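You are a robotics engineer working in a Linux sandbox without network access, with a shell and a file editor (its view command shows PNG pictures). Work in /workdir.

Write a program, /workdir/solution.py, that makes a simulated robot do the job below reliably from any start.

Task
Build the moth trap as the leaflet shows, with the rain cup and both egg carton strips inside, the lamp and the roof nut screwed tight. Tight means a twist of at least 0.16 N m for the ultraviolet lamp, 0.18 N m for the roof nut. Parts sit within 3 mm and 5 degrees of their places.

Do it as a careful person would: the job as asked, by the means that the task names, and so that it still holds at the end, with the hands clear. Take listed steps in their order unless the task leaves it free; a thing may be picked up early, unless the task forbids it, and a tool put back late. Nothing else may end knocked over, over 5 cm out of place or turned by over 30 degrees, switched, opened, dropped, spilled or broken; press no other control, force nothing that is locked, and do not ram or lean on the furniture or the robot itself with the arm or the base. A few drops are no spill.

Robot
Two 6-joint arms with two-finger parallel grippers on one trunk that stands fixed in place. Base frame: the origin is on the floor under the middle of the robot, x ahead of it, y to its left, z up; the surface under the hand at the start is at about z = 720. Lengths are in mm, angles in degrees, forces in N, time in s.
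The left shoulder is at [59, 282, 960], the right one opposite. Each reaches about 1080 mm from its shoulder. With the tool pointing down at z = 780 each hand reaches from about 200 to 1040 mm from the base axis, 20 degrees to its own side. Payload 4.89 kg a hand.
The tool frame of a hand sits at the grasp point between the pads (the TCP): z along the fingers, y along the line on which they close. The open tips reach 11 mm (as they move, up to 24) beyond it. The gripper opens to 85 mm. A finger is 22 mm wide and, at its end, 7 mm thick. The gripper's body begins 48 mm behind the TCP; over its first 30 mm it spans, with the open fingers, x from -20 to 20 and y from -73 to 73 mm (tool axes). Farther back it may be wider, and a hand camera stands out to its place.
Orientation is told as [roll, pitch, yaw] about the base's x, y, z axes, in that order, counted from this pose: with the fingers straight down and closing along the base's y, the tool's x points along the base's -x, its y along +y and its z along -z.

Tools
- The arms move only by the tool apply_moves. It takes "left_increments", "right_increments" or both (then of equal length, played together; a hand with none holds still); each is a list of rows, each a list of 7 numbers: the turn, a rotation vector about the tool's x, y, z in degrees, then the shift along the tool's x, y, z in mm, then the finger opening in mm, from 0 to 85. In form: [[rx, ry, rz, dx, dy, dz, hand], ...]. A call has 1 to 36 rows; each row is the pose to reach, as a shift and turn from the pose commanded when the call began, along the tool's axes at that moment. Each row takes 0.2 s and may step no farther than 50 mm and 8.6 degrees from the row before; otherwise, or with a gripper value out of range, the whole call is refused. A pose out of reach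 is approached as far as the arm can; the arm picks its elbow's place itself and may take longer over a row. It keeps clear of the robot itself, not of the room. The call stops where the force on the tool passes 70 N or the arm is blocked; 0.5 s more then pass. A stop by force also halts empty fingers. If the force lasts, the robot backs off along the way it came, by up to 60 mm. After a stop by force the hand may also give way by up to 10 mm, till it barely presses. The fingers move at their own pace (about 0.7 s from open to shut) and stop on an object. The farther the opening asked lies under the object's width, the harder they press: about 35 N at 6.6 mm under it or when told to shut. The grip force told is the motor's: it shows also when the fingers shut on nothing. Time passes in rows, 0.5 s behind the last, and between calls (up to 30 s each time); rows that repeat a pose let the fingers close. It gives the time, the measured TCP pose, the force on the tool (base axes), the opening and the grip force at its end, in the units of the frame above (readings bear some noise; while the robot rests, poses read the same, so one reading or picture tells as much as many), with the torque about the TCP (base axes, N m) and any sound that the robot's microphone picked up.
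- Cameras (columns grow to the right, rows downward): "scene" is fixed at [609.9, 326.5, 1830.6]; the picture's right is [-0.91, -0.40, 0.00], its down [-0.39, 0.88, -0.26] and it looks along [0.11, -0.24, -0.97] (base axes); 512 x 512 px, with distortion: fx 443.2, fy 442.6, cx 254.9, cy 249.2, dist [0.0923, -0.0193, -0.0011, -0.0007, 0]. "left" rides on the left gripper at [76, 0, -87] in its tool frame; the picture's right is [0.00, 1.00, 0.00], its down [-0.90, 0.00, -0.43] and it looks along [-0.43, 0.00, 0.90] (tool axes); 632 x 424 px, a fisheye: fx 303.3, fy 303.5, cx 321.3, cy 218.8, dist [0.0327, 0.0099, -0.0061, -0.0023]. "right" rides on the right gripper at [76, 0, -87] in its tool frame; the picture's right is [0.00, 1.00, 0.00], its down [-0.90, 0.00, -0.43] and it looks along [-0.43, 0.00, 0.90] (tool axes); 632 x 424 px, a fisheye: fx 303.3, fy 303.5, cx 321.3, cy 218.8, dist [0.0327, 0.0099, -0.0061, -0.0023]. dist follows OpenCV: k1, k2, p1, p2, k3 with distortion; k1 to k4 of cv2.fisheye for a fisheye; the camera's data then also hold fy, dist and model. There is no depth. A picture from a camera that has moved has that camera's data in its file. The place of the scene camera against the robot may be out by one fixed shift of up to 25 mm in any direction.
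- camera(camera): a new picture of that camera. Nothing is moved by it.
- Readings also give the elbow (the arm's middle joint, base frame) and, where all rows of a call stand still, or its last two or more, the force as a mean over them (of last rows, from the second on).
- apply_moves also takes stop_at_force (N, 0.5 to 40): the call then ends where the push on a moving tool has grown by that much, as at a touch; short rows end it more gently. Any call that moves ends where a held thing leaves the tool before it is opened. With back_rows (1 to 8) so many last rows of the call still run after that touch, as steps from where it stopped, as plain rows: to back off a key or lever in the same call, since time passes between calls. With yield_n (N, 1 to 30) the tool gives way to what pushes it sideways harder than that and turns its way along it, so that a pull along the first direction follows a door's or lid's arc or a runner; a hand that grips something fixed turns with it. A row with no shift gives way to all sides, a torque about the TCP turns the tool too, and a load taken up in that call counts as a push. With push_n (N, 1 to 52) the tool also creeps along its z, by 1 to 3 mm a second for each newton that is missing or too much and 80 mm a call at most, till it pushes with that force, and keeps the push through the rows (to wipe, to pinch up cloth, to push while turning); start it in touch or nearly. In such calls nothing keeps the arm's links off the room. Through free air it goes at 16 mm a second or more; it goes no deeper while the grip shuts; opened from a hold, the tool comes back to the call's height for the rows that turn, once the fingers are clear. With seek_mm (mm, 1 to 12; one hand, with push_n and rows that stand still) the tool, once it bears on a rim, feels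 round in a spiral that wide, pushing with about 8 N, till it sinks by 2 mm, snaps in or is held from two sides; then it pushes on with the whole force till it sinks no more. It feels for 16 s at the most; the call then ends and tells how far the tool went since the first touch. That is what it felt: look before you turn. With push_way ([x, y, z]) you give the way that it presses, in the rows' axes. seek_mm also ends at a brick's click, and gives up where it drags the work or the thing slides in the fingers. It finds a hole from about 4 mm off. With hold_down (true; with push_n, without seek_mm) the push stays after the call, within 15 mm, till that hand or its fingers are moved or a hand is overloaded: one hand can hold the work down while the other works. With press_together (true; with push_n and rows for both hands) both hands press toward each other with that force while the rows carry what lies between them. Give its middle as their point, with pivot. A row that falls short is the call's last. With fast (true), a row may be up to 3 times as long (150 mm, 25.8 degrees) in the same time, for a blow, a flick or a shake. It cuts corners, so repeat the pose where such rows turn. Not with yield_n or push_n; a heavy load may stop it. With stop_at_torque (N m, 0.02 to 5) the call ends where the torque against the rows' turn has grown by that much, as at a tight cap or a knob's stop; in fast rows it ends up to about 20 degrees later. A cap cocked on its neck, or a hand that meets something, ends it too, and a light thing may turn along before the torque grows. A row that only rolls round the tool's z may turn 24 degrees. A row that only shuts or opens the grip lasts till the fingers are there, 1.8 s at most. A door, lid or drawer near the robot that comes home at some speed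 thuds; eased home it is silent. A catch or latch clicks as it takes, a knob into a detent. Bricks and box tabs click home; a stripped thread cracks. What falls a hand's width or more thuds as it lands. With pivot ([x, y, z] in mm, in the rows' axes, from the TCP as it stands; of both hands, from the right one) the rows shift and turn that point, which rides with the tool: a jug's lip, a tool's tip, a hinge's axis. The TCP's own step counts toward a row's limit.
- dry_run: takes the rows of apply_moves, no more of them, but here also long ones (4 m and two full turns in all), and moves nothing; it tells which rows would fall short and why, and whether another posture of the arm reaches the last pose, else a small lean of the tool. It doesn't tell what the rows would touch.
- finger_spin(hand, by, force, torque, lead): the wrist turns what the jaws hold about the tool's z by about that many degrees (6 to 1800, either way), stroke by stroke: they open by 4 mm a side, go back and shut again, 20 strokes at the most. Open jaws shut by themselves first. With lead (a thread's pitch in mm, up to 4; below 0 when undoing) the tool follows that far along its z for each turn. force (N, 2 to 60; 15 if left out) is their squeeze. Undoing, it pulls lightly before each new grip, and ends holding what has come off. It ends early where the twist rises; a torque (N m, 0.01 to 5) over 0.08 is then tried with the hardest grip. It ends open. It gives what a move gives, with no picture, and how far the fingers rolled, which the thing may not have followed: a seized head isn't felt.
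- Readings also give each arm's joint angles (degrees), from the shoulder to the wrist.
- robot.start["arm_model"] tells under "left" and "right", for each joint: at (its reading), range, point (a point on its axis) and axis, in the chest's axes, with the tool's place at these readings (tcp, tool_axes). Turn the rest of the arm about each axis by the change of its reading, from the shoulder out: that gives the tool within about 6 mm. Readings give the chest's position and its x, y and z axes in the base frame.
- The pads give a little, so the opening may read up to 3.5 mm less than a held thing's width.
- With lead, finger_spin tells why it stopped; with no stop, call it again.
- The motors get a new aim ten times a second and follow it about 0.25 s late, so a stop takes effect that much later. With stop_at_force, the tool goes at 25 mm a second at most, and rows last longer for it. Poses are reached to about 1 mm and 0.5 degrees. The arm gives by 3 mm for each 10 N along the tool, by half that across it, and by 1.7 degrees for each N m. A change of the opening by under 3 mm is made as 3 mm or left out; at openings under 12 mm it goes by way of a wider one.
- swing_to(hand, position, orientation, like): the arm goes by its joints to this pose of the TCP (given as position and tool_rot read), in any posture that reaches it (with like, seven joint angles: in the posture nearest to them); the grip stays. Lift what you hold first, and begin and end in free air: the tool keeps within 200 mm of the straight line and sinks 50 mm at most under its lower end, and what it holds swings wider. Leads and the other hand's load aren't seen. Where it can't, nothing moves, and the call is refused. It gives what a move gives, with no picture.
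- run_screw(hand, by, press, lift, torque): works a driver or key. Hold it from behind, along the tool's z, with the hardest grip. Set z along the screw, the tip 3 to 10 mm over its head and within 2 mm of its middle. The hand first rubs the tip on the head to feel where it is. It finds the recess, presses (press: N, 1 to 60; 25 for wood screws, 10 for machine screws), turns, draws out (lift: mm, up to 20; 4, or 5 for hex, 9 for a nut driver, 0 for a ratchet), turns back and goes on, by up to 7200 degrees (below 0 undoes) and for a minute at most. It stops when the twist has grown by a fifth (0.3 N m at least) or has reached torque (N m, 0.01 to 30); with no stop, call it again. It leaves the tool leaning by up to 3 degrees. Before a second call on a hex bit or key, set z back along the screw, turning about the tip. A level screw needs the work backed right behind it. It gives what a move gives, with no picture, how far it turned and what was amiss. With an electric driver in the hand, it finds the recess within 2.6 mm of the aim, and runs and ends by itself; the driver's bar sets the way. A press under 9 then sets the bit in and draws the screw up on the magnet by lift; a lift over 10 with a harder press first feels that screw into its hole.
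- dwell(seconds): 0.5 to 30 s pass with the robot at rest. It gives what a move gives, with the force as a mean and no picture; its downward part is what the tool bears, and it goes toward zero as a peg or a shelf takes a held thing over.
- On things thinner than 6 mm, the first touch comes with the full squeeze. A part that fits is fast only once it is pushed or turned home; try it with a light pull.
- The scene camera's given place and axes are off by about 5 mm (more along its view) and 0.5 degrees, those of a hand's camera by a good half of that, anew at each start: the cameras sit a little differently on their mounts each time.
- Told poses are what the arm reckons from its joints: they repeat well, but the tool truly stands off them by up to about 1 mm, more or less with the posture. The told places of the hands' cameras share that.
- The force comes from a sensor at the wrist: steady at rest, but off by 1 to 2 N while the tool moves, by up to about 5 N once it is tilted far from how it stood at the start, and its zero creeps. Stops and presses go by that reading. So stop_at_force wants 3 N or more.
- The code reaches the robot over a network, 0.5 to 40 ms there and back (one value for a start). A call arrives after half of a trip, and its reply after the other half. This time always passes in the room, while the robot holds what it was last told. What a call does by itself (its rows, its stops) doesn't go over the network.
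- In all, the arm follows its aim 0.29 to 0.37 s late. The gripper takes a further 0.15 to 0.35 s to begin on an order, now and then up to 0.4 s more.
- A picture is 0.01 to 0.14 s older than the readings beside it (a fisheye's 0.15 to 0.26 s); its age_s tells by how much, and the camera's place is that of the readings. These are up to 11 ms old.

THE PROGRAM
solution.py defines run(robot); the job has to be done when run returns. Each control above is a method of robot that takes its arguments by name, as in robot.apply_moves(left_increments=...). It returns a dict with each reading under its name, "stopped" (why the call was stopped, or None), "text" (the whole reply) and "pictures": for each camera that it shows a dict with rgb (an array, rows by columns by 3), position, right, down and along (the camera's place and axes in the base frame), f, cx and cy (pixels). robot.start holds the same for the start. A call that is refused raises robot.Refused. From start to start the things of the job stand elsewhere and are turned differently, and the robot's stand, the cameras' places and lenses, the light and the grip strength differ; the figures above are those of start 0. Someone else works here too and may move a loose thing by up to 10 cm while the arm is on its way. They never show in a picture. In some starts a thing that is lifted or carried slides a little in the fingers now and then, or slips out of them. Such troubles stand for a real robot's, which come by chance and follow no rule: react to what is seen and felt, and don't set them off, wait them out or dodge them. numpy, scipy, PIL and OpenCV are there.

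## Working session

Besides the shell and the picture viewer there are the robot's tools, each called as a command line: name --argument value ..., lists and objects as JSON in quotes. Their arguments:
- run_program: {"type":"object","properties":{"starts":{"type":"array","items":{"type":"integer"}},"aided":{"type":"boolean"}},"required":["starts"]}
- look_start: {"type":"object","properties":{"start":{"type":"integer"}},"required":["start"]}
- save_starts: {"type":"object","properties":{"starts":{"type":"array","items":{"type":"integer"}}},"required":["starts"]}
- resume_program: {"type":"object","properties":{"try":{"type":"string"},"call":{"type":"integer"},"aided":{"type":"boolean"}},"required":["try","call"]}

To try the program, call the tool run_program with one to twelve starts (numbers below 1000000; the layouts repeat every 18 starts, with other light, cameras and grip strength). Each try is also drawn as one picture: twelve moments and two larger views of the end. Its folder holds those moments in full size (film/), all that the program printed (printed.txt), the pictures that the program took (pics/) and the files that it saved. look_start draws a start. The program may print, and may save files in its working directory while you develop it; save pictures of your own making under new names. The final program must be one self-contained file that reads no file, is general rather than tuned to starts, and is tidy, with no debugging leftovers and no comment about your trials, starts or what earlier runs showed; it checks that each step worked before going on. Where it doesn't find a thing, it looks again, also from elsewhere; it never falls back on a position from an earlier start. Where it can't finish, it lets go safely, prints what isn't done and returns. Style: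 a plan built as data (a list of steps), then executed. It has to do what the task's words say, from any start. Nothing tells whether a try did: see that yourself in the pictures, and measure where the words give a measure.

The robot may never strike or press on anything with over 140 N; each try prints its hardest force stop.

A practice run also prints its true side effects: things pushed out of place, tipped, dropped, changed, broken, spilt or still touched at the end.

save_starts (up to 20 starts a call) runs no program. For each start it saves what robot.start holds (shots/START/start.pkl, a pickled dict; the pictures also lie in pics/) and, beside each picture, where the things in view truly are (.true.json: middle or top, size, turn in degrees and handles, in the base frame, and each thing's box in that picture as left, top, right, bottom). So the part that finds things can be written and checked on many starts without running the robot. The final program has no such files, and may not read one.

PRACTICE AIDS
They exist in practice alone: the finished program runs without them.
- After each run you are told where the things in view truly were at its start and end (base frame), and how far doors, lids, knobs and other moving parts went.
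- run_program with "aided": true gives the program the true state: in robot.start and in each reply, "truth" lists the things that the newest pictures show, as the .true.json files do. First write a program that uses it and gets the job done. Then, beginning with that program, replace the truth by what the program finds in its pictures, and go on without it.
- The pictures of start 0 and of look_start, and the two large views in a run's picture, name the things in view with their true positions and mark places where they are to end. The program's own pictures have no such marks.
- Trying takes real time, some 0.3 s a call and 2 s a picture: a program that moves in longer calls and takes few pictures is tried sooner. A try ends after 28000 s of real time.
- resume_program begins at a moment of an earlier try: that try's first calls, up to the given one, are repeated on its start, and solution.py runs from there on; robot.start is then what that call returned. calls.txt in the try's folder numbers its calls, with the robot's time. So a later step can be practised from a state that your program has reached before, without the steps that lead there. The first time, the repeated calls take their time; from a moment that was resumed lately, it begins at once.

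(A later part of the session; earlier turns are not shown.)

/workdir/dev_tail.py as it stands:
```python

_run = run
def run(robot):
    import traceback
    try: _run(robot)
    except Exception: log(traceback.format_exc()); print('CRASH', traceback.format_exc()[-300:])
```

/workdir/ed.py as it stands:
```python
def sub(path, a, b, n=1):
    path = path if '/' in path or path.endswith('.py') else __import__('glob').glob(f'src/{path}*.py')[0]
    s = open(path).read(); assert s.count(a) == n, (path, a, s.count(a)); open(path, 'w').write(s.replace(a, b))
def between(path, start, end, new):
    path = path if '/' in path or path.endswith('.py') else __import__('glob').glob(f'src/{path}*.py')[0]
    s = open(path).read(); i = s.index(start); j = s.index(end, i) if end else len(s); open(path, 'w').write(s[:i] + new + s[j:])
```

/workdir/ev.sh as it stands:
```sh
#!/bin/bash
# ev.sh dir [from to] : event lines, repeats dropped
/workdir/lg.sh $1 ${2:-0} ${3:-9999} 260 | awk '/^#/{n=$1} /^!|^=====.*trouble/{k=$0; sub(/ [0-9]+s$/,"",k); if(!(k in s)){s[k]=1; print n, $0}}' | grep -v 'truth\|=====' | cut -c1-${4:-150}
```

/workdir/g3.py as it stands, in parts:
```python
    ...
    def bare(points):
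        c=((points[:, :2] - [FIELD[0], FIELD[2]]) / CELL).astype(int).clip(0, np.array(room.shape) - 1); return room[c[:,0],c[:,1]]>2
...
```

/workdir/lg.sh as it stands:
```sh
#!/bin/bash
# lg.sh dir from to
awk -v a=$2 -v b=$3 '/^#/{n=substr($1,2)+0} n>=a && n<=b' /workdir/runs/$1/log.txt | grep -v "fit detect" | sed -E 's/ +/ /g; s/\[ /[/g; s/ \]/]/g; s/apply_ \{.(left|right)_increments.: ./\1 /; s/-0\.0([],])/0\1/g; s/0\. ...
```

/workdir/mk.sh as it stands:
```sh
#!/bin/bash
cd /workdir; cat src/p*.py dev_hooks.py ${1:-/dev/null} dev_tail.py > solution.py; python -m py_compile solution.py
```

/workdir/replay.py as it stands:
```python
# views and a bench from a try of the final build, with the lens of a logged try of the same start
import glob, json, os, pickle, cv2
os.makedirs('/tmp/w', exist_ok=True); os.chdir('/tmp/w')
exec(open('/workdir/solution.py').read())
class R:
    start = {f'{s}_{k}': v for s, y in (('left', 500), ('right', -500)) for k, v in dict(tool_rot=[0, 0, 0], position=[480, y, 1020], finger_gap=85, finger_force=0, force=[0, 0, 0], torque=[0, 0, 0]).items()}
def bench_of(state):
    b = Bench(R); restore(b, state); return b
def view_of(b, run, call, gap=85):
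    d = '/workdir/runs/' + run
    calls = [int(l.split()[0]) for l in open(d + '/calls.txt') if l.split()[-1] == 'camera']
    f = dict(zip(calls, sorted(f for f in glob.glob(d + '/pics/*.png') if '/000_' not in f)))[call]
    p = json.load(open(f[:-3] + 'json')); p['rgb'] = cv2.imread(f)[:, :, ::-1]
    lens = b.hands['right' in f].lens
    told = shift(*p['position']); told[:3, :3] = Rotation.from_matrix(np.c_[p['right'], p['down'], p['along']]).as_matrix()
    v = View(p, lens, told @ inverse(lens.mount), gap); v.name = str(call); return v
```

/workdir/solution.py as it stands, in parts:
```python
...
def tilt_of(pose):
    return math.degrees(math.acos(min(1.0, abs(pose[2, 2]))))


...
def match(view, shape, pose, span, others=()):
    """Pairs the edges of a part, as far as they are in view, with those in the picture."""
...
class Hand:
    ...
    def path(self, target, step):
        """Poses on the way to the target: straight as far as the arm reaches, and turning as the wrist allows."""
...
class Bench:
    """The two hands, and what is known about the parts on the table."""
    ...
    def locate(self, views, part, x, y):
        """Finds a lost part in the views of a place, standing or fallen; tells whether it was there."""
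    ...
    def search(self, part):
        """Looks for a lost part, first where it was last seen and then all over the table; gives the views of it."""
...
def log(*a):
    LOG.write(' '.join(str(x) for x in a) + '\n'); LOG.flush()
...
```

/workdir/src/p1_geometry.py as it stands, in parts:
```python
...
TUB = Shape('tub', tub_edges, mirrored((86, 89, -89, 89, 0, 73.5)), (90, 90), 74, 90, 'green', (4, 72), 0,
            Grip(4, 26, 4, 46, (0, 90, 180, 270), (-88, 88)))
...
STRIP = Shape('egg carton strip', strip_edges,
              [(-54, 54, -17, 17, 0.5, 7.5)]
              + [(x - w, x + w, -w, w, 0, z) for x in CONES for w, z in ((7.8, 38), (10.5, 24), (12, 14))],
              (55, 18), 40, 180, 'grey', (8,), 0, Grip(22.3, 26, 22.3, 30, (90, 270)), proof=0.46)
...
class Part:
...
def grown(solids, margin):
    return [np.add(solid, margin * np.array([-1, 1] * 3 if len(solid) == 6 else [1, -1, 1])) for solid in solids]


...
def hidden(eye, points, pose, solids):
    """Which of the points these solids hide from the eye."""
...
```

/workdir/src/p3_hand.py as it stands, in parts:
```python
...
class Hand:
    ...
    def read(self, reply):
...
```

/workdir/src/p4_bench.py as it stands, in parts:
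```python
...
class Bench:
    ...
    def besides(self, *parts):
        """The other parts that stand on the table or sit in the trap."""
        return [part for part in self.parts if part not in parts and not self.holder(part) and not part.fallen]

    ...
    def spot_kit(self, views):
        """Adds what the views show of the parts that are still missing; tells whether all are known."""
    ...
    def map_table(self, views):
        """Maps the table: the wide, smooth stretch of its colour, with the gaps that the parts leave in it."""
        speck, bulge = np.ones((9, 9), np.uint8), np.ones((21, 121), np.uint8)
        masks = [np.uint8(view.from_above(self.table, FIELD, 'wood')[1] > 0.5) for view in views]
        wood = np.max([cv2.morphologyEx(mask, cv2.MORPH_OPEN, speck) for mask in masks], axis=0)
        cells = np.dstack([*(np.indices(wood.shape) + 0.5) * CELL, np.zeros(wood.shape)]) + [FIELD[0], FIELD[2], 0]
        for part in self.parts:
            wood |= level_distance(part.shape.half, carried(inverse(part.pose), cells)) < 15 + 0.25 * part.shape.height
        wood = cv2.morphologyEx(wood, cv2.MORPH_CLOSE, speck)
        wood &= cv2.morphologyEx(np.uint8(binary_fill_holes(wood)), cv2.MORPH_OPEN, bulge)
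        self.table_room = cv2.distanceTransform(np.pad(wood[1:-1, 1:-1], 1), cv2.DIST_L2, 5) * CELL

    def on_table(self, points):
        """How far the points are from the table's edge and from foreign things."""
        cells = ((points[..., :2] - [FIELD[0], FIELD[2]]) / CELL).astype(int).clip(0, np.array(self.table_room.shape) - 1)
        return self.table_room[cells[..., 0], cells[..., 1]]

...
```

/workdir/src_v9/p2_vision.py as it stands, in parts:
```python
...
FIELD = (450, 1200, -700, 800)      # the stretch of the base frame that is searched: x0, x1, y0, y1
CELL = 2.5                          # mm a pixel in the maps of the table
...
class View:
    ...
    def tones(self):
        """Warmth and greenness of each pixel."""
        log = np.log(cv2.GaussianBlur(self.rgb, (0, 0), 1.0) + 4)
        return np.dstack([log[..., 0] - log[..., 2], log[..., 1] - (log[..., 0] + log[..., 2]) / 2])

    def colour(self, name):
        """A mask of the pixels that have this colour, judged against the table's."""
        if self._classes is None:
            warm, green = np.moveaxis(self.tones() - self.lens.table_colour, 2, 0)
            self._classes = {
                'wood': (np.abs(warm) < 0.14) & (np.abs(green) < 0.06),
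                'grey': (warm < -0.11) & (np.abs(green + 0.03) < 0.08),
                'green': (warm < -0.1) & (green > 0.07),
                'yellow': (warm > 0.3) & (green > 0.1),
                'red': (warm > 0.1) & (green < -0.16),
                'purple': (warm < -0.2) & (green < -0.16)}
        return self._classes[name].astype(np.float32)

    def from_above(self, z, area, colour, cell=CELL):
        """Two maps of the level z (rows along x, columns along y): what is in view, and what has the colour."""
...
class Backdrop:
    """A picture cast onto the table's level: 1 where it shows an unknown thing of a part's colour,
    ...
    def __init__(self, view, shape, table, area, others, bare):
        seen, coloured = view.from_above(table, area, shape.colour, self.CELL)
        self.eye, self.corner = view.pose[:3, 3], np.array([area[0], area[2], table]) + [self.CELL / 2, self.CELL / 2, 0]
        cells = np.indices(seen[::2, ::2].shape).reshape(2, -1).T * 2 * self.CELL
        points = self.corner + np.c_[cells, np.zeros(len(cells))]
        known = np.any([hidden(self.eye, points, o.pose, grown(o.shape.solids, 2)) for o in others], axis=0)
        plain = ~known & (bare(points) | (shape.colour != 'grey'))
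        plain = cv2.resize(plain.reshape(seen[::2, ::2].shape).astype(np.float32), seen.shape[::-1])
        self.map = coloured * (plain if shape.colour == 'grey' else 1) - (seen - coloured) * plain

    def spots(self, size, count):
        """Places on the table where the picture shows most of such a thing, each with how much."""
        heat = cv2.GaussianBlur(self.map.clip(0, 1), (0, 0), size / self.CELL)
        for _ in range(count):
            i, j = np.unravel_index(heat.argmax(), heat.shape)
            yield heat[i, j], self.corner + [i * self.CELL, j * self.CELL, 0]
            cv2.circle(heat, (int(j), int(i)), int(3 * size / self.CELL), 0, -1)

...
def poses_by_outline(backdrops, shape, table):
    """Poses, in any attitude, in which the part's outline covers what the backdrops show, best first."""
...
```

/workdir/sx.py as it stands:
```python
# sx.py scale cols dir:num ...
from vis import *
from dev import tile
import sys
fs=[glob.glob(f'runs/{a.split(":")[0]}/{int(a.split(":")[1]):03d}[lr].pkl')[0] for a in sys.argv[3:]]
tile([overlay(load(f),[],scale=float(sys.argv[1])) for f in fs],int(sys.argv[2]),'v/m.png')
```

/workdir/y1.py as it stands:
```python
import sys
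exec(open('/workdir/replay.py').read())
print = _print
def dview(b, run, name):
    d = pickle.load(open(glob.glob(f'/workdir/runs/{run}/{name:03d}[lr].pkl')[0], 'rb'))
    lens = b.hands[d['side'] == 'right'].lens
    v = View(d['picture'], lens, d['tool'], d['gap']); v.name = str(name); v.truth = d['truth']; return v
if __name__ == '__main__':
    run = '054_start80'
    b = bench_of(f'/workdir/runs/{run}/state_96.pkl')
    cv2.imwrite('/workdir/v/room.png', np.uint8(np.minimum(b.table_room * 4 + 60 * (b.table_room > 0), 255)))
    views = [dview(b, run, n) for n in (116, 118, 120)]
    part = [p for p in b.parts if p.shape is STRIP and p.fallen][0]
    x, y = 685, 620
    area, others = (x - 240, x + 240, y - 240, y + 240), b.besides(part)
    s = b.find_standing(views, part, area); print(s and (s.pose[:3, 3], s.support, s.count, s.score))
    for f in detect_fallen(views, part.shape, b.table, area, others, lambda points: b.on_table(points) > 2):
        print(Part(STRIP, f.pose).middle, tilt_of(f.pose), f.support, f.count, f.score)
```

View /workdir/v/m.png

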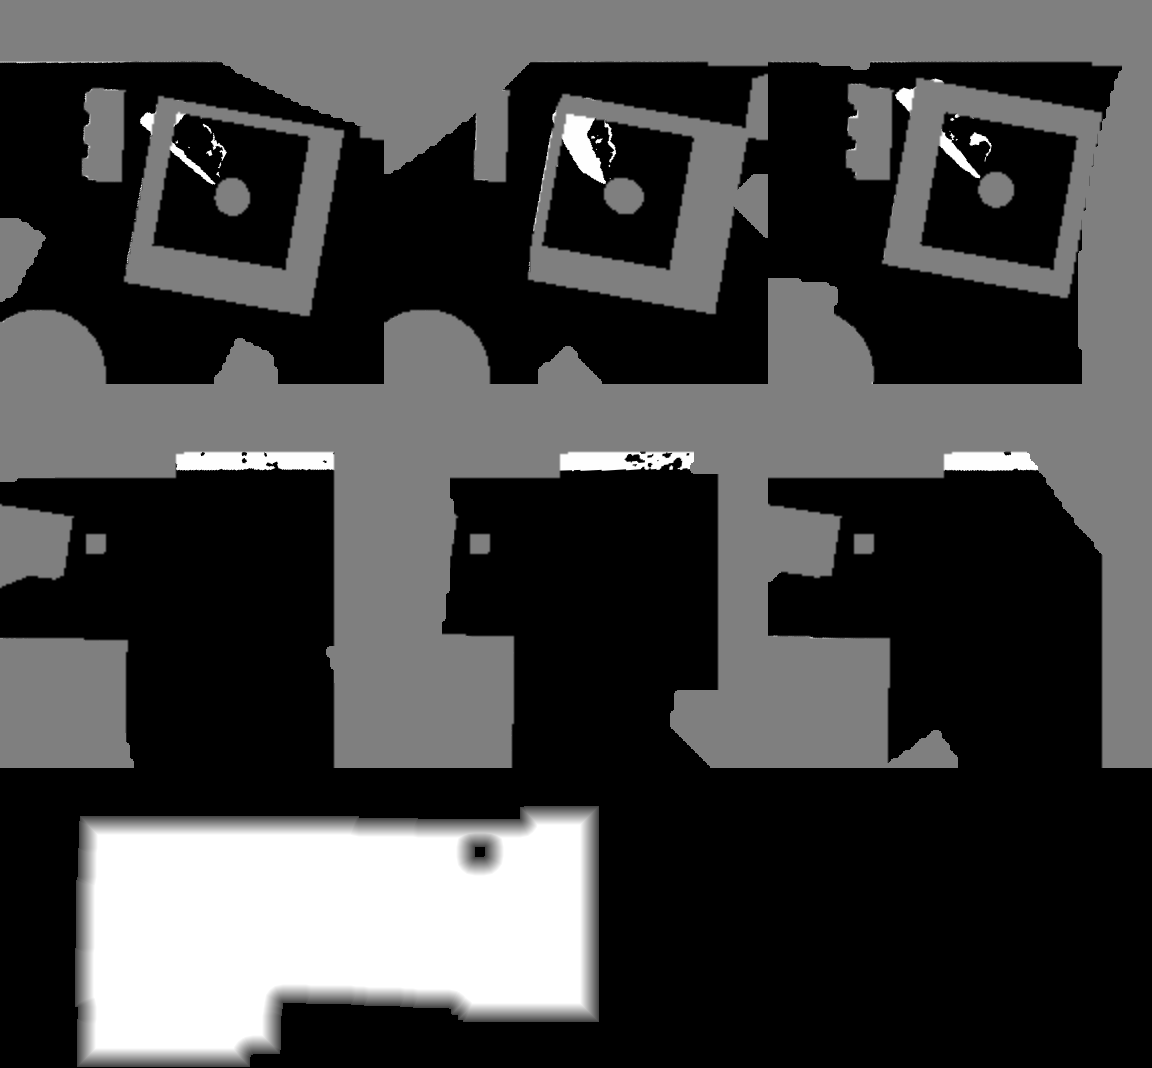

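```bash
cd /workdir && nproc && cat > y8.py <<'EOF'
exec(open('/workdir/y1.py').read().split("if __name__")[0])
run = '055_start206'
b = bench_of(f'/workdir/runs/{run}/state_81.pkl')
ims = []
for n in (87, 89, 91):
    v = dview(b, run, n)
    warm, green = np.moveaxis(v.tones() - v.lens.table_colour, 2, 0)
    ims.append(np.hstack([cv2.applyColorMap(np.uint8((128 + 400 * a).clip(0, 255)), cv2.COLORMAP_JET) for a in (warm, green)]))
    if n == 87:
        for u, w in ((290, 100), (265, 100), (320, 110), (400, 200), (200, 140), (150, 250), (500, 130), (210, 160)): print((u, w), round(warm[w, u], 3), round(green[w, u], 3), v.rgb[w, u])
cv2.imwrite('/workdir/v/m.png', np.vstack(ims[:2]))
views = [dview(b, run, n) for n in (3, 6, 8, 11, 15, 18, 20, 22)]
ms = []
for v in views:
    seen, wood = v.from_above(b.table, FIELD, 'wood'); ms.append(np.uint8(80 * seen + 175 * wood))
cv2.imwrite('/workdir/v/m2.png', np.vstack([np.hstack(ms[i:i + 2]) for i in range(0, 8, 2)]))
EOF
python y8.py; grep -n "CUES" -B3 -A6 src/p1*.py | head -60; grep -n "def strip_edges" -A22 src/p1*.py
```

```text
2
(290, 100) -0.08 -0.006 [41. 40. 35.]
(265, 100) -0.157 -0.016 [129. 125. 114.]
(320, 110) -0.106 -0.013 [45. 42. 37.]
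(400, 200) -0.355 0.312 [15. 26. 17.]
(200, 140) -0.206 -0.021 [78. 76. 73.]
(150, 250) -0.056 -0.007 [185. 170. 148.]
(500, 130) 0.099 0.007 [130. 114.  89.]
(210, 160) -0.182 -0.019 [75. 73. 68.]
106-# inside differs from the outside, as weights on log RGB of which any one may hold.
107-ANY, DARK, GREY, GREEN, YELLOW, RED, PURPLE = range(7)
108-_LIGHT, _COOL = np.full(3, 0.2), np.array([-1.0, 0.0, 1.0])
109:CUES = np.array([[_LIGHT, -_LIGHT, _COOL / 2, -_COOL / 2],
110-                 [-_LIGHT * 2] * 4,
111-                 [_COOL, _COOL, _LIGHT, _LIGHT],
112-                 [[-1, 1, 0]] * 4,
113-                 [[0.5, 0.5, -1]] * 4,
114-                 [[1, -1, 0]] * 4,
115-                 [[0, -1, 1]] * 4])
207:def strip_edges(eye):
208-    from_above = eye[2] > 0.5 * np.linalg.norm(eye)
209-
210-    def half(e):
211-        edges = [np.zeros((0, 10))]
212-        if e[1] > 18 and (from_above or e[2] < 0):
213-            edges.append(segment((-50, 17.8, 10.3 * from_above), (50, 17.8, 10.3 * from_above), (0, 1, -1), ANY, 5))
214-        for x in CONES:
215-            if (e[1] < 8) == (e[2] > 38.5):
216-                edges.append(segment((x - 7, 8.5, 38.5), (x + 7, 8.5, 38.5), (0, 1, 1), ANY, 2))
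217-            if e[0] < x + 28:
218-                edges.append(segment((x + 8.8, -7, 38.5), (x + 8.8, 7, 38.5), (1, 0, 1), ANY, 2.5))
219-            for s in (-1, 1):
220-                if e[1] > 15 and (s * x <= 0 or not from_above):
221-                    top, neck, foot = [(x + s * u, v, z) for u, v, z in ((9, 8.8, 37), (11.5, 11.5, 24.4), (16.8, 16.7, 10.3))]
222-                    edges += [segment(top, neck, (s, 0, 0), ANY), segment(neck, foot, (s, 0, 0), ANY)]
223-        return edges
224-    return np.vstack([block_outline((-55, 55, -17.8, 17.8, 0, 10.3), eye, GREY, 3.5), repeated(half, eye, (0, 180))])
225-
226-
227-def cup_edges(eye):
228-    if eye[2] > 70:
229-        foot = drum_sides(11.9, 2, 15, eye, YELLOW)
```

View /workdir/v/m.png

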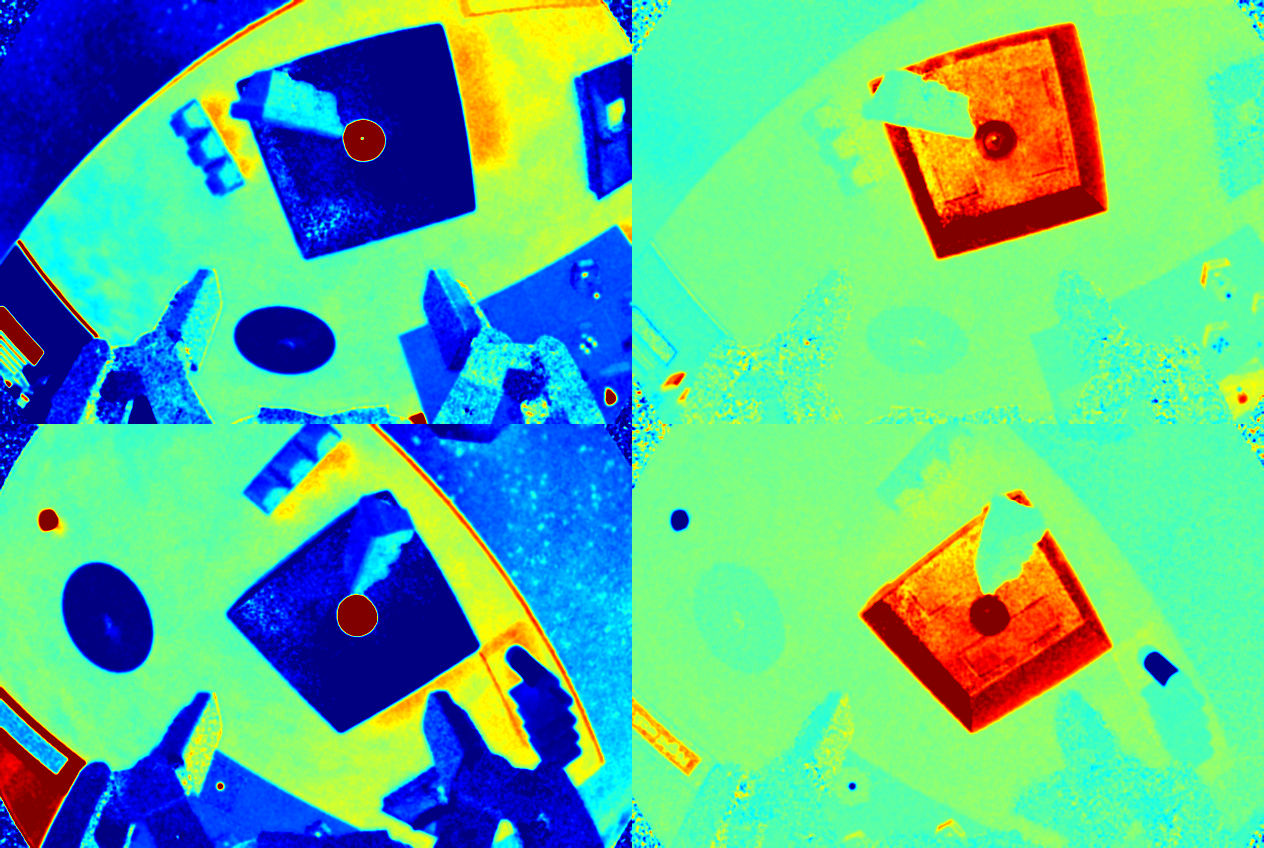

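View /workdir/v/m2.png

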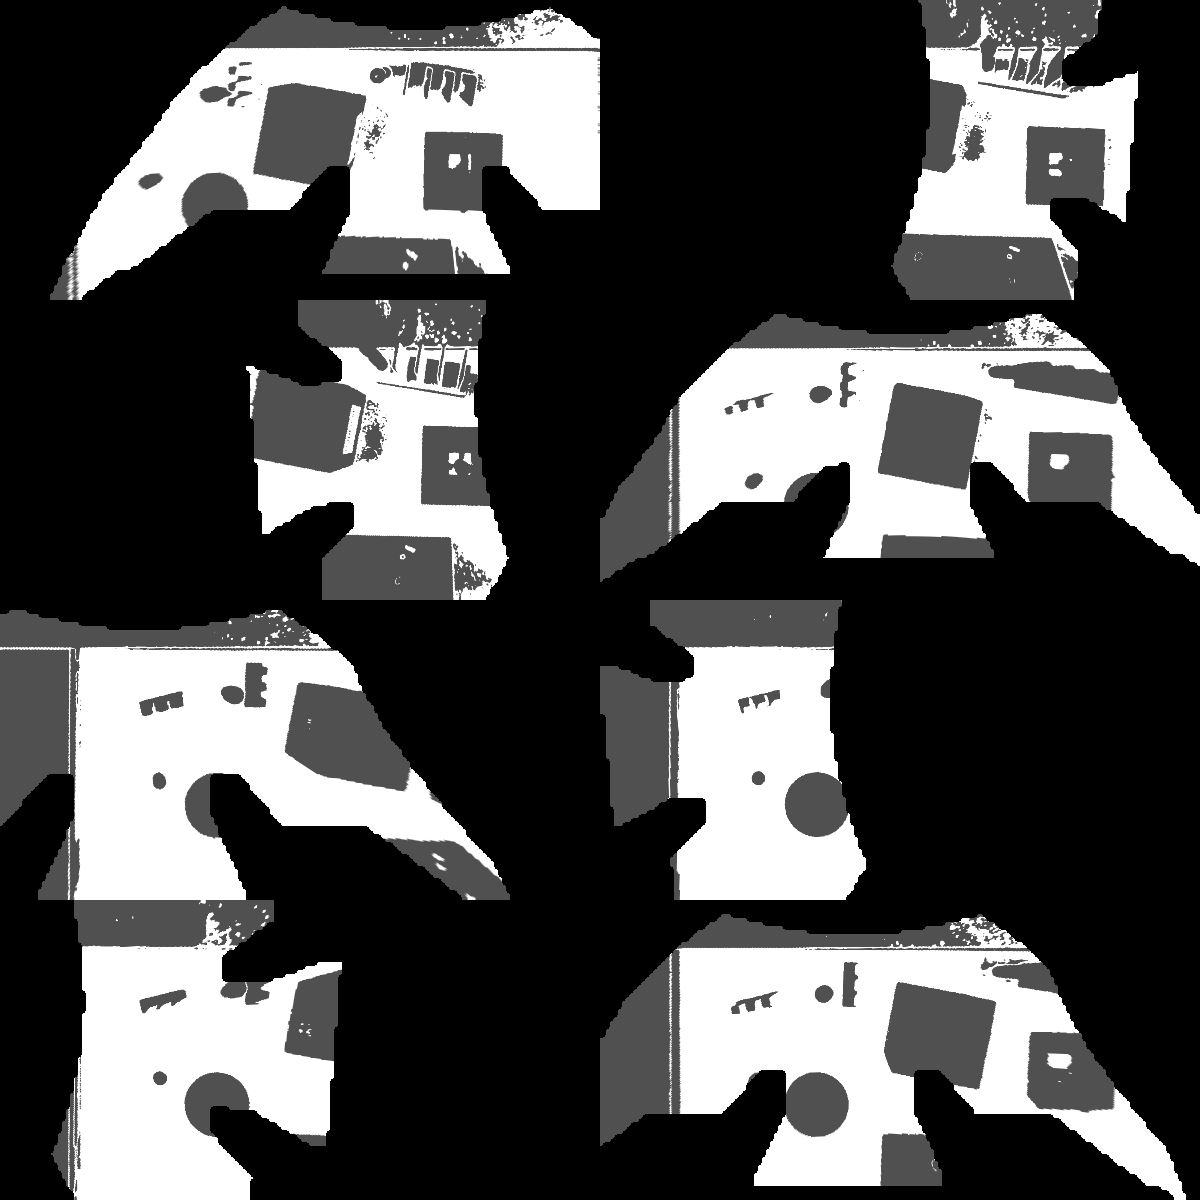

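```bash
cd /workdir && cat src/p*.py > /tmp/old_code.py && cat > y9.py <<'EOF'
from ed import *
sub('p2', """                'green': (warm < -0.1) & (green > 0.07),""", """                'drab': (warm < 0.1) & (np.abs(green + 0.03) < 0.08),
                'green': (warm < -0.1) & (green > 0.07),""")
between('p2', "        known = np.any([hidden(self.eye, points, o.pose", "    def spots(self", """
        def as_map(flags):
            return cv2.resize(flags.reshape(seen[::2, ::2].shape).astype(np.float32), seen.shape[::-1])
        known = {other: hidden(self.eye, points, other.pose, grown(other.shape.solids, 2)) for other in others}
        plain = as_map(~np.any(list(known.values()), axis=0) & (bare(points) | (shape.colour != 'grey')))
        if shape.colour == 'grey':
            coloured = coloured * plain
            for tub in [other for other in others if other.shape is TUB]:       # against its green any drab tone tells
                before_tub = hidden(self.eye, points, tub.pose, [(-87, 87, -87, 87, 0, 72)])
                before_tub &= ~np.any([flags for other, flags in known.items() if other is not tub], axis=0)
                coloured = np.maximum(coloured, as_map(before_tub) * view.from_above(table, area, 'drab', self.CELL)[1])
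        self.map = coloured - (seen - coloured) * plain

""")
sub('p4', """        wood &= cv2.morphologyEx(np.uint8(binary_fill_holes(wood)), cv2.MORPH_OPEN, bulge)
        self.table_room = cv2.distanceTransform(np.pad(wood[1:-1, 1:-1], 1), cv2.DIST_L2, 5) * CELL""",
"""        wood = np.pad(wood[1:-1, 1:-1], 1)
        wood &= cv2.morphologyEx(np.uint8(binary_fill_holes(wood)), cv2.MORPH_OPEN, bulge, borderValue=0)
        self.table_room = cv2.distanceTransform(wood, cv2.DIST_L2, 5) * CELL""")
EOF
python y9.py && grep -n "class Part" -B2 -A12 src/p1*.py && ./mk.sh && python y7.py
```

```text
346-
347-@dataclass(eq=False)
348:class Part:
349-    shape: Shape
350-    pose: np.ndarray
351-    fitted: bool = False        # it sits in its place in the trap
352-    lost: bool = False          # it has to be looked for
353-    fallen: bool = False        # it does not stand upright on the table or in its rack
354-    origin: np.ndarray = None   # where it last stood
355-    hold: Optional[Grip] = None                     # how it is held while fallen, if not in the usual way
356-    failed: list = field(default_factory=list)      # tool poses at which it was not got hold of
357-
358-    @property
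359-    def top(self):
360-        return self.pose[2, 3] + self.shape.height
outline [668.37  39.59 777.13] 78 [-0.5  -0.38  0.78]
outline [668.5   39.51 775.59] 80 [ 0.5   0.39 -0.77]
outline [667.67  39.99 777.23] 75 [ 0.52  0.38 -0.76]
outline [667.87  39.69 776.49] 78 [-0.51 -0.4   0.76]
outline [667.15  39.66 775.09] 76 [-0.5  -0.39  0.77]
outline [671.68  32.96 779.41] 65 [-0.47 -0.34  0.82]
outline [672.33  32.18 778.79] 62 [-0.48 -0.34  0.81]
outline [671.6   33.98 772.36] 64 [ 0.5   0.31 -0.81]
[668.6   40.58 777.23] 79 0.7 356 13.2 100.0
[673.89  40.9  781.8 ] 52 0.52 214 7.7 105.0
[668.6   40.58 777.23] 79 0.7 357 13.3 100.0
[674.72  39.64 780.52] 52 0.51 191 7.1 105.0
[668.6   40.57 777.2 ] 79 0.7 355 13.2 100.0
[672.86  33.34 780.31] 57 0.46 218 6.8 105.0
[668.63  40.54 777.26] 79 0.7 354 13.1 100.0
[673.59  40.88 781.37] 52 0.51 207 7.3 105.0
[668.6   40.58 777.23] 79 0.7 357 13.3 100.0
[673.04  33.49 780.17] 57 0.46 218 6.8 105.0
[668.59  40.58 777.2 ] 79 0.7 355 13.2 100.0
outline [552.27 654.21 744.17] 6 [0.02 1.   0.08]
outline [556.37 655.18 751.99] 8 [0.01 1.   0.06]
outline [561.12 656.68 747.63] 13 [0.05 0.98 0.18]
outline [563.25 660.38 757.04] 16 [-0.06 -0.97 -0.22]
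outline [555.99 656.49 744.94] 14 [ 0.03 -1.    0.02]
outline [560.45 661.15 749.31] 8 [-0.02  1.   -0.05]
outline [562.05 656.47 751.7 ] 27 [0.03 1.   0.09]
outline [563.27 657.77 758.78] 17 [0.07 0.96 0.27]
[556.53 653.93 741.58] 11 0.47 209 6.8 12.5
[556.61 666.55 741.96] 11 0.53 223 7.9 12.5
```

View /workdir/v/m.png

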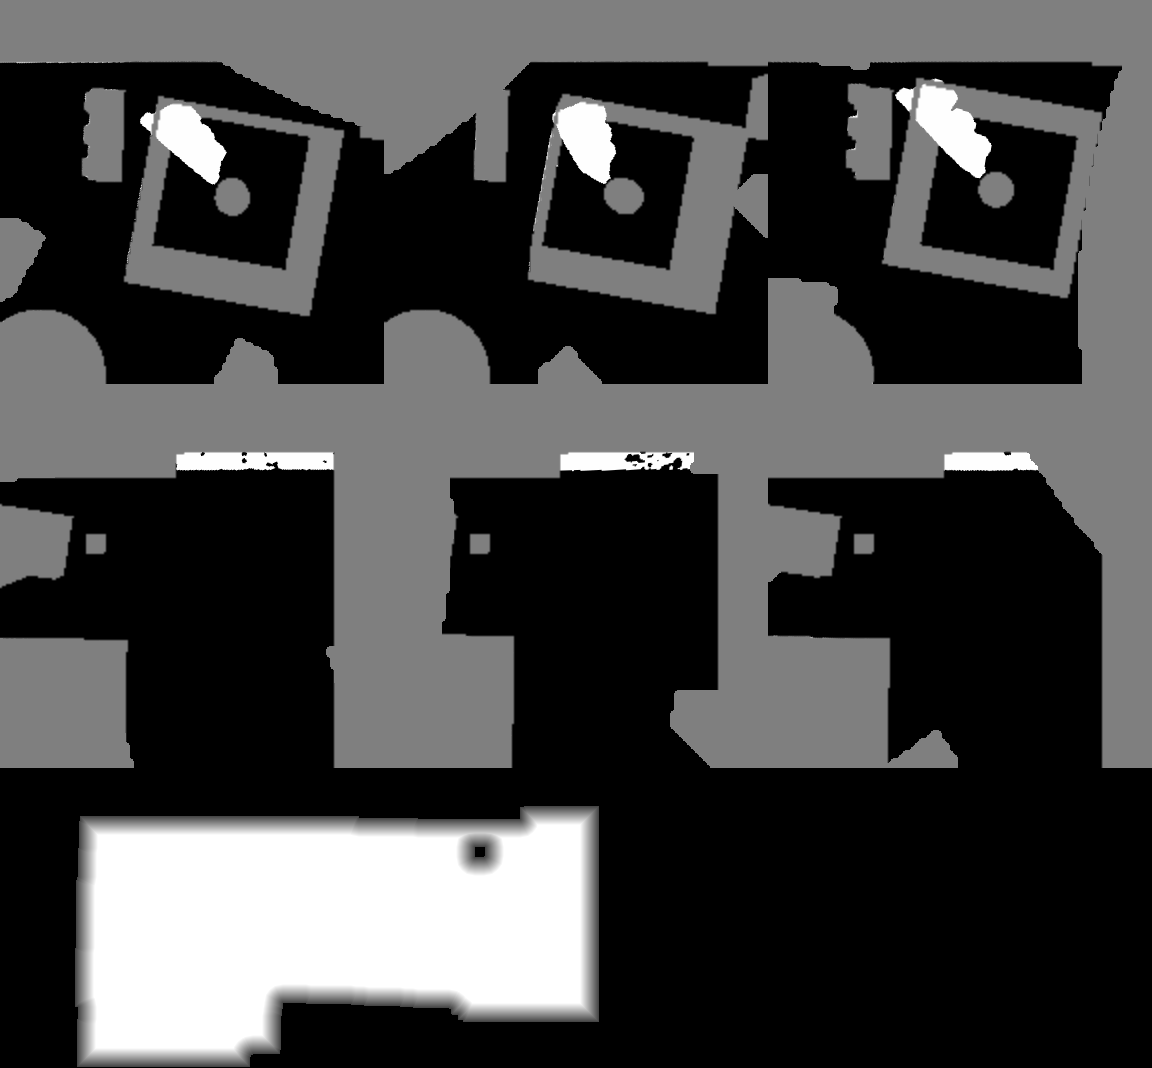

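```bash
cd /workdir && cat > y10.py <<'EOF'
exec(open('/workdir/y1.py').read().split("if __name__")[0])
import re
ims = []
for d in sorted(glob.glob('/workdir/runs/05[45]_*') + glob.glob('/workdir/runs/04[0-3]_*')):
    run = d.split('/')[-1]
    states = sorted(glob.glob(d + '/state_*.pkl'), key=lambda f: int(re.findall(r'\d+', f)[-1]))
    if not states or not glob.glob(d + '/003l.pkl'): continue
    b = bench_of(states[0]); old = b.table_room
    ns = sorted(int(f[-8:-5]) for f in glob.glob(d + '/[0-9][0-9][0-9][lr].pkl'))[:8]
    views = [dview(b, run, n) for n in ns]
    b.parts = []; b.spot_kit(views); b.map_table(views)
    a, c = old > 0, b.table_room > 0
    print(run, len(b.parts), 'lost', (a & ~c)[:220, 2:-2].sum(), 'gained', (c & ~a)[:220].sum(), flush=True)
    ims.append(cv2.resize(np.uint8(np.dstack([a, c, c]) * 255), None, fx=0.4, fy=0.4, interpolation=cv2.INTER_AREA))
ims += [ims[0] * 0] * (-len(ims) % 6)
cv2.imwrite('/workdir/v/m.png', np.vstack([np.hstack(ims[i:i + 6]) for i in range(0, len(ims), 6)]))
EOF
timeout 570 python y10.py | awk '$4>200 || $6>200'
```

```text
040_start67 13 lost 57 gained 231
040_start68 13 lost 330 gained 15
041_start72 13 lost 1870 gained 2
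041_start74 13 lost 0 gained 330
042_start70 13 lost 0 gained 224
042_start72 13 lost 1863 gained 2
054_start87 13 lost 2180 gained 7
054_start91 7 lost 7002 gained 0
```

View /workdir/v/m.png

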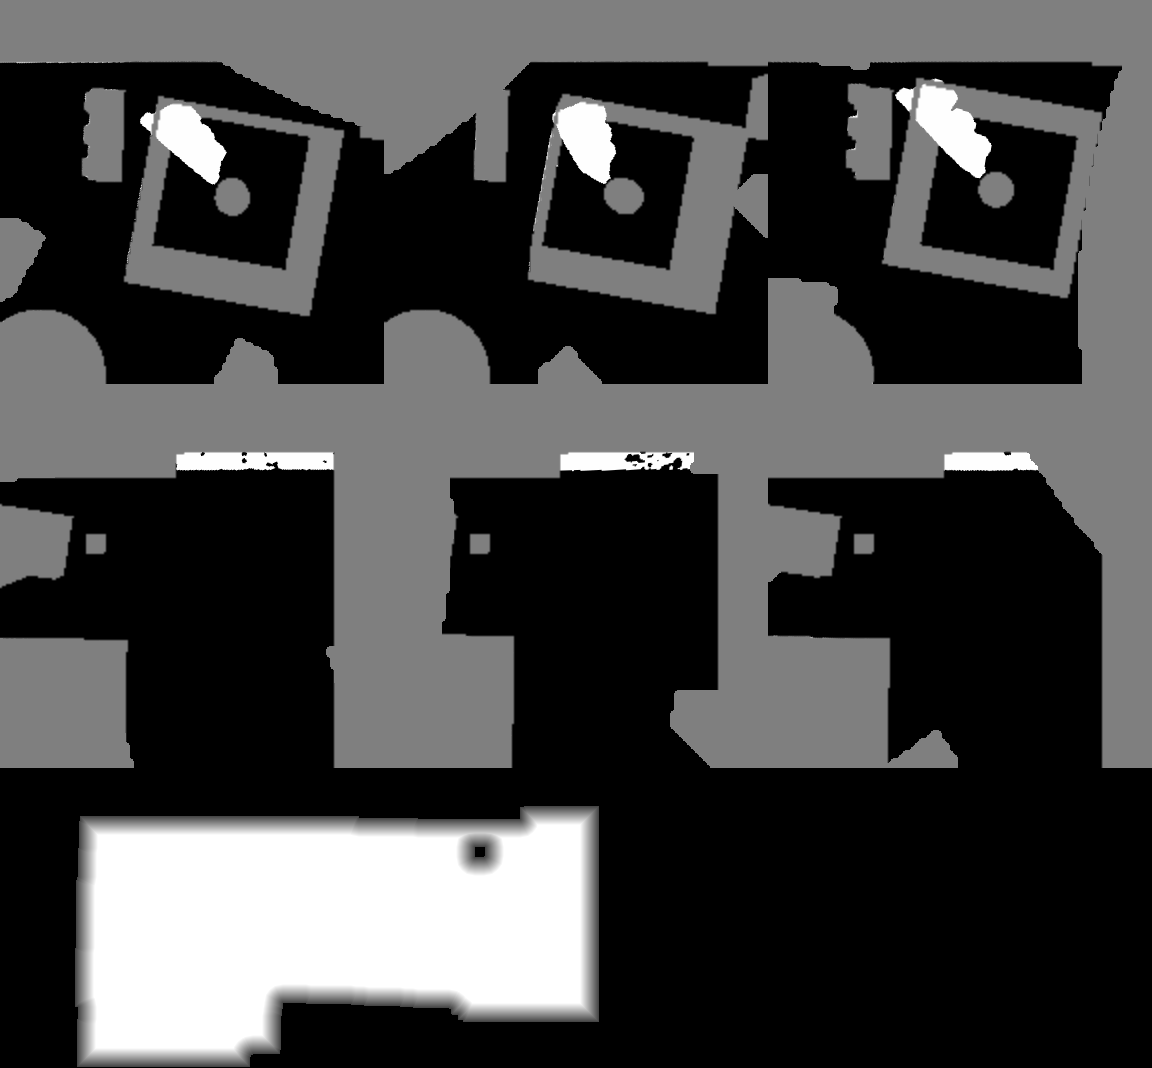

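```bash
cd /workdir && sed -i "s|for d in sorted(glob.glob.*|for d in ['/workdir/runs/' + r for r in ('041_start72', '054_start87', '054_start91', '055_start206', '054_start80', '040_start68')]:|; s/fx=0.4, fy=0.4/fx=0.7, fy=0.7/; s/% 6/% 3/; s/i + 6\]) for i in range(0, len(ims), 6)/i + 3]) for i in range(0, len(ims), 3)/" y10.py && timeout 570 python y10.py; ./ev.sh 054_start91 | head -5;  ./lg.sh 054_start91 20 40 150 | grep -c look
```

```text
041_start72 13 lost 1870 gained 2
054_start87 13 lost 2180 gained 7
054_start91 7 lost 7002 gained 0
055_start206 13 lost 1010 gained 78
054_start80 13 lost 4 gained 0
040_start68 13 lost 330 gained 15
#114 ! DROP
#115 ! lay egg carton strip 1 in its fence: the egg carton strip slipped out of the fingers
#122 ! locate egg carton strip True fallen [735.5 -178.6 743.8] tilt 3 14s
#122 ! locate tub True [869.5 -190. 755.8] tilt 0 2s
#122 ! choose 26 109 96 0s ('right','lean',3,0,'to',array([790.,23.,720.]),0)
6
```

View /workdir/v/m.png

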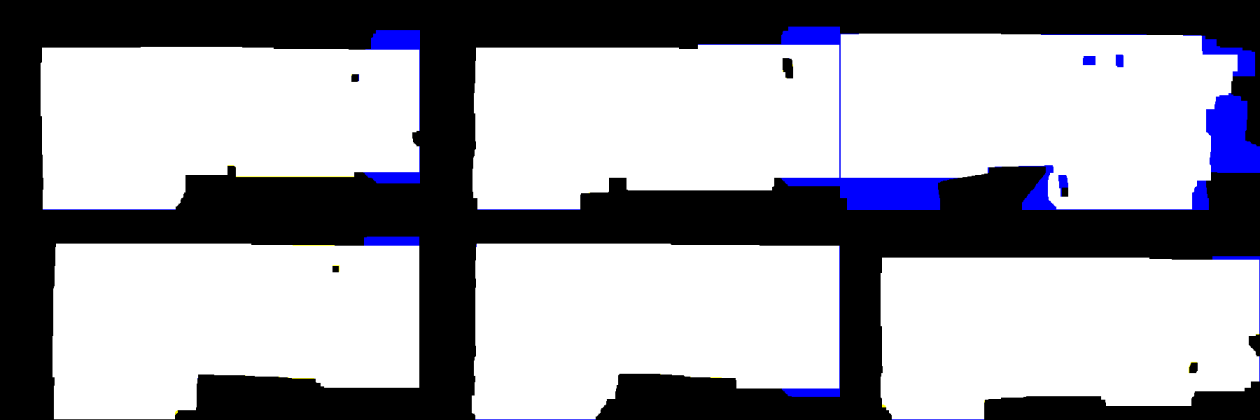

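```bash
cd /workdir && cat > y11.py <<'EOF'
import sys
exec(open('/workdir/y1.py').read().split("if __name__")[0])
import re, ast
half = int(sys.argv[1]); events = []
for d in sorted(glob.glob('/workdir/runs/0[345]*')):
    if not os.path.exists(d + '/log.txt'): continue
    lines = open(d + '/log.txt').read().split('\n'); seen = 0
    for i, l in enumerate(lines):
        m = re.match(r'===== locate state (\d+)', l)
        if not m: continue
        res = [x for x in lines[i + 1:i + 8] if x.startswith('! locate')][:1]; tr = [x for x in lines[i + 1:i + 9] if x.startswith('! truth')][:1]
        if not res or not tr or not any(k in res[0] for k in ('strip', 'lid', 'roof [', 'rain roof')): continue
        looks = [int(x.split()[0][1:]) for x in lines[:i] if re.match(r'#\d+ look', x)][-3:]
        seen += 1
        if seen <= 4 and len(looks) == 3: events.append((d.split('/')[-1], int(m[1]), looks, res[0], ast.literal_eval(tr[0][8:])))
print(len(events), flush=True)
for run, st, looks, res, truth in events[half::2]:
    try:
        b = bench_of(f'/workdir/runs/{run}/state_{st}.pkl'); views = [dview(b, run, n) for n in looks]
    except Exception as e: print(run, st, 'skip', e); continue
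    parts = [p for p in b.parts if p.lost and p.shape.name in res]
    if not parts: continue
    part = parts[0]; x, y = views[0].tool[:2, 3]
    b.table_room = cv2.distanceTransform(np.pad(np.uint8(b.table_room > 0)[1:-1, 1:-1], 1), cv2.DIST_L2, 5) * CELL
    others = [o.middle for o in b.parts if o is not part and o.shape is part.shape]
    true = [t for t in truth if all(np.linalg.norm(o - t[1]) > 12 for o in others)]
    oldpos = np.array([float(v) for v in re.search(r'\[([^\]]*)\]', res)[1].split()])
    def err(ok, pos): return round(min([np.linalg.norm(pos - t[1]) for t in true] + [999]), 1) if ok else None
    ok = Bench.locate(b, views, part, x, y)
    print(run, st, part.shape.name.split()[-1], 'old', err('True' in res, oldpos), 'new', err(ok, part.middle), round(tilt_of(part.pose)), 'true', [(round(np.hypot(t[1][0] - x, t[1][1] - y)), t[1][2], t[3]) for t in true], flush=True)
EOF
cp solution.py /tmp/sol_dev.py; (OMP_NUM_THREADS=1 python y11.py 0 > /tmp/reg0.txt 2>&1 &) ; OMP_NUM_THREADS=1 timeout 3000 python y11.py 1 > /tmp/reg1.txt 2>&1; wc -l /tmp/reg?.txt
```

```text
  55 /tmp/reg0.txt
  58 /tmp/reg1.txt
 113 total
```

```bash
cd /workdir && sleep 20; pgrep -f y11.py; head -1 /tmp/reg0.txt; cat /tmp/reg?.txt | sort | awk 'NF>4 {o=($5!="None" && $5<5); n=($7!="None" && $7<5); c[o n]++; if (!(o && n)) print} END {for (k in c) print k, c[k]}'
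```

```text
147
030_start44 507 roof old 16.5 new 16.5 32 true [(80, 769.0, 31)]
031_start50 197 strip old 13.1 new 1.9 0 true [(66, 751.0, 0)]
032_start59 170 strip old None new None 64 true [(626, 985.0, 92)]
032_start59 176 strip old None new None 64 true [(597, 985.0, 92)]
032_start63 158 strip old 2.1 new 6.8 51 true [(4, 741.0, 121)]
032_start63 196 strip old 5.5 new 3.1 79 true [(14, 734.0, 107)]
032_start63 209 strip old 5.3 new 3.0 81 true [(6, 734.0, 107)]
034_start59 155 strip old 5.2 new 0.8 62 true [(27, 742.0, 120)]
034_start59 165 strip old 26.1 new 0.6 61 true [(2, 742.0, 120)]
036_start59 119 strip old None new None 0 true [(163, 734.0, 107)]
036_start59 125 strip old None new None 0 true [(131, 734.0, 107)]
036_start59 131 strip old None new None 0 true [(235, 734.0, 107)]
043_start79 132 strip old 999 new 999 0 true []
054_start80 120 strip old 254.4 new 0.9 75 true [(4, 734.0, 107)]
054_start80 130 strip old None new None 0 true [(254, 734.0, 107)]
054_start80 136 strip old 254.2 new 1.2 73 true [(212, 734.0, 107)]
054_start85 145 strip old 35.9 new 35.9 0 true [(0, 740.0, 0)]
055_start206 103 strip old None new 14.3 84 true [(199, 776.0, 100)]
055_start206 112 strip old None new None 0 true [(278, 776.0, 100)]
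055_start206 91 strip old None new 1.4 79 true [(64, 776.0, 100)]
055_start206 97 strip old None new 1.4 80 true [(32, 776.0, 100)]
055_start58 91 strip old None new 1.1 76 true [(72, 734.0, 107)]
00 11
01 10
10 1
11 94
```

```bash
cd /workdir && ./ev.sh 036_start59 100 160 200; ./ev.sh 054_start85 130 175 200; grep -E "^#1(1[0-9]|2[0-9]) look" runs/036_start59/log.txt | tr '\n' ' '; grep -E "^#14[0-9] look" runs/054_start85/log.txt | tr '\n' ' '; python sx.py 1 2 036_start59:115 036_start59:117 036_start59:119 054_start85:145
```

```text
#109 ! DROP egg carton strip [692. 58. 815.]
#110 ! lay egg carton strip 1 in its fence: the egg carton strip slipped out of the fingers
#119 ! locate egg carton strip False fallen [690.5 82.3 834.1] tilt 0 13s
#144 ! locate egg carton strip True fallen [679.8 -80.4 731.7] tilt 104 14s
#144 ! choose 29 101 120 1s ('right','lean',52,52,'to',array([730.,-261.,720.]),0)
#145 ! locate egg carton strip True [666.7 650.9 739.5] tilt 0 22s
#161 ! lay egg carton strip 1 in its fence: the egg carton strip slipped out of the fingers
#170 ! locate egg carton strip True fallen [745.9 44.1 750.4] tilt 5 26s
#170 ! locate tub True [787.5 6.2 756.6] tilt 0 2s
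#170 ! choose 26 72 120 0s ('left','lean',5,0,'to',array([685.,620.,719.]),0)
#170 ! pick cone 5 foot [-29. 49. 11.] axis [0.08 -0.01 1.]
#115 look 115l #117 look 117l #119 look 119l #121 look 121l #123 look 123l #125 look 125l #127 look 127l #129 look 129l #141 look 141l #143 look 143l #145 look 145l #148 look 148l 
```

View /workdir/v/m.png

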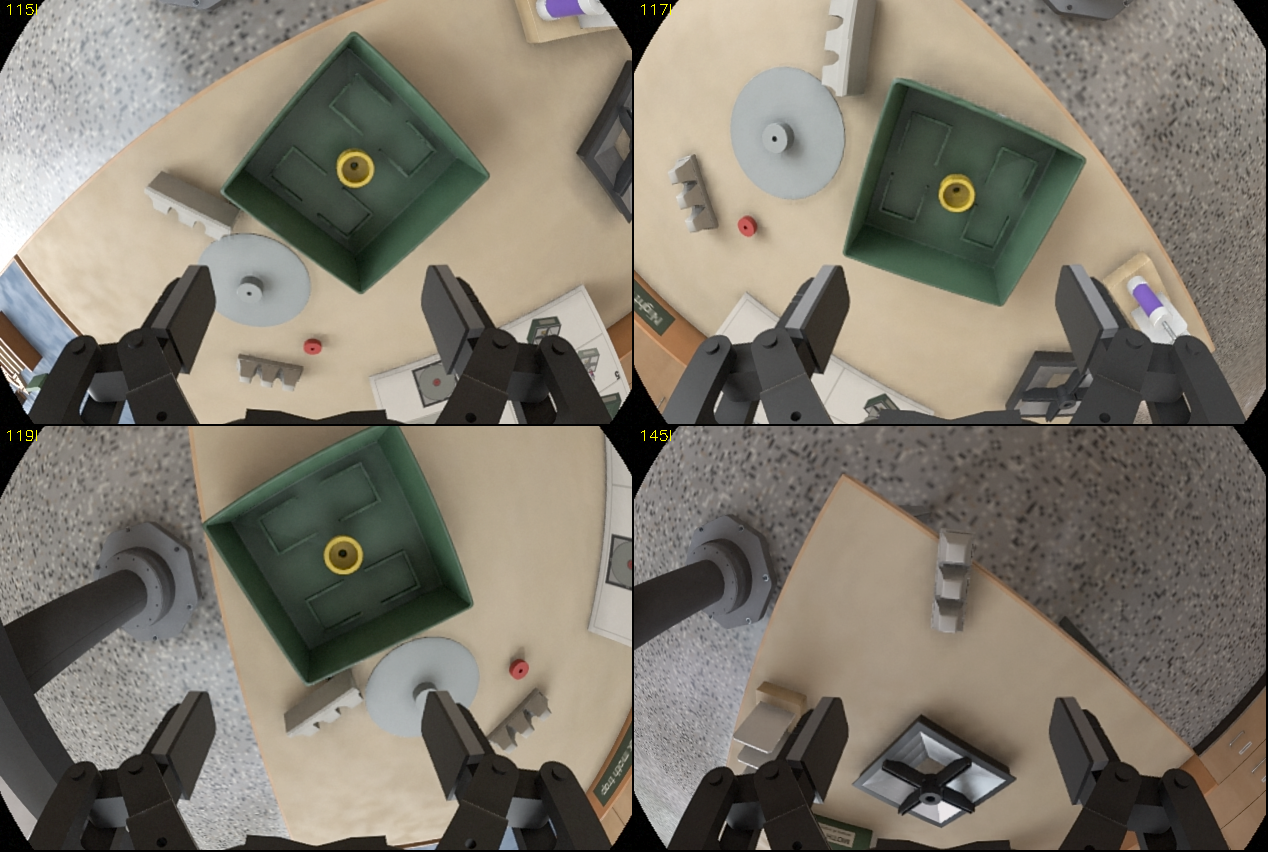

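```bash
cd /workdir && cat > y12.py <<'EOF'
exec(open('/workdir/y1.py').read().split("if __name__")[0])
run = '036_start59'
b = bench_of(f'/workdir/runs/{run}/state_119.pkl')
part = [p for p in b.parts if p.shape is STRIP and p.fallen][0]
views = [dview(b, run, n) for n in (115, 117, 119)]
x, y = views[0].tool[:2, 3]
area, others = (x - 240, x + 240, y - 240, y + 240), b.besides(part)
bare = lambda points: b.on_table(points) > 2
backs = [Backdrop(v, STRIP, b.table, area, others, bare) for v in views]
for pose in poses_by_outline(backs, STRIP, b.table)[:8]: print('outline', Part(STRIP, pose).middle, round(tilt_of(pose)), pose[:3, 0])
top = np.hstack([np.uint8(127 + 127 * k.map) for k in backs])
ims = []
for v in views[:2]:
    warm, green = np.moveaxis(v.tones() - v.lens.table_colour, 2, 0)
    ims.append(cv2.applyColorMap(np.uint8((128 + 600 * warm).clip(0, 255)), cv2.COLORMAP_JET))
low = np.hstack(ims)
cv2.imwrite('/workdir/v/m.png', np.vstack([np.pad(np.dstack([top] * 3), ((0, 0), (0, low.shape[1] - top.shape[1]), (0, 0))), low]))
EOF
python y12.py
```

```text
outline [680.21 -83.05 747.41] 20 [-0.84 -0.54 -0.06]
outline [679.38 -79.27 746.79] 32 [0.85 0.53 0.02]
outline [678.41 -84.46 748.57] 20 [-0.81 -0.58 -0.08]
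outline [684.73 -77.   747.29] 31 [0.85 0.52 0.  ]
outline [687.4  -75.25 755.3 ] 26 [0.82 0.54 0.2 ]
outline [679.9 -75.9 757.4] 33 [0.79 0.58 0.23]
outline [681.55 -76.43 758.54] 30 [0.76 0.59 0.26]
outline [699.53 -79.14 743.93] 43 [0.88 0.46 0.12]
```

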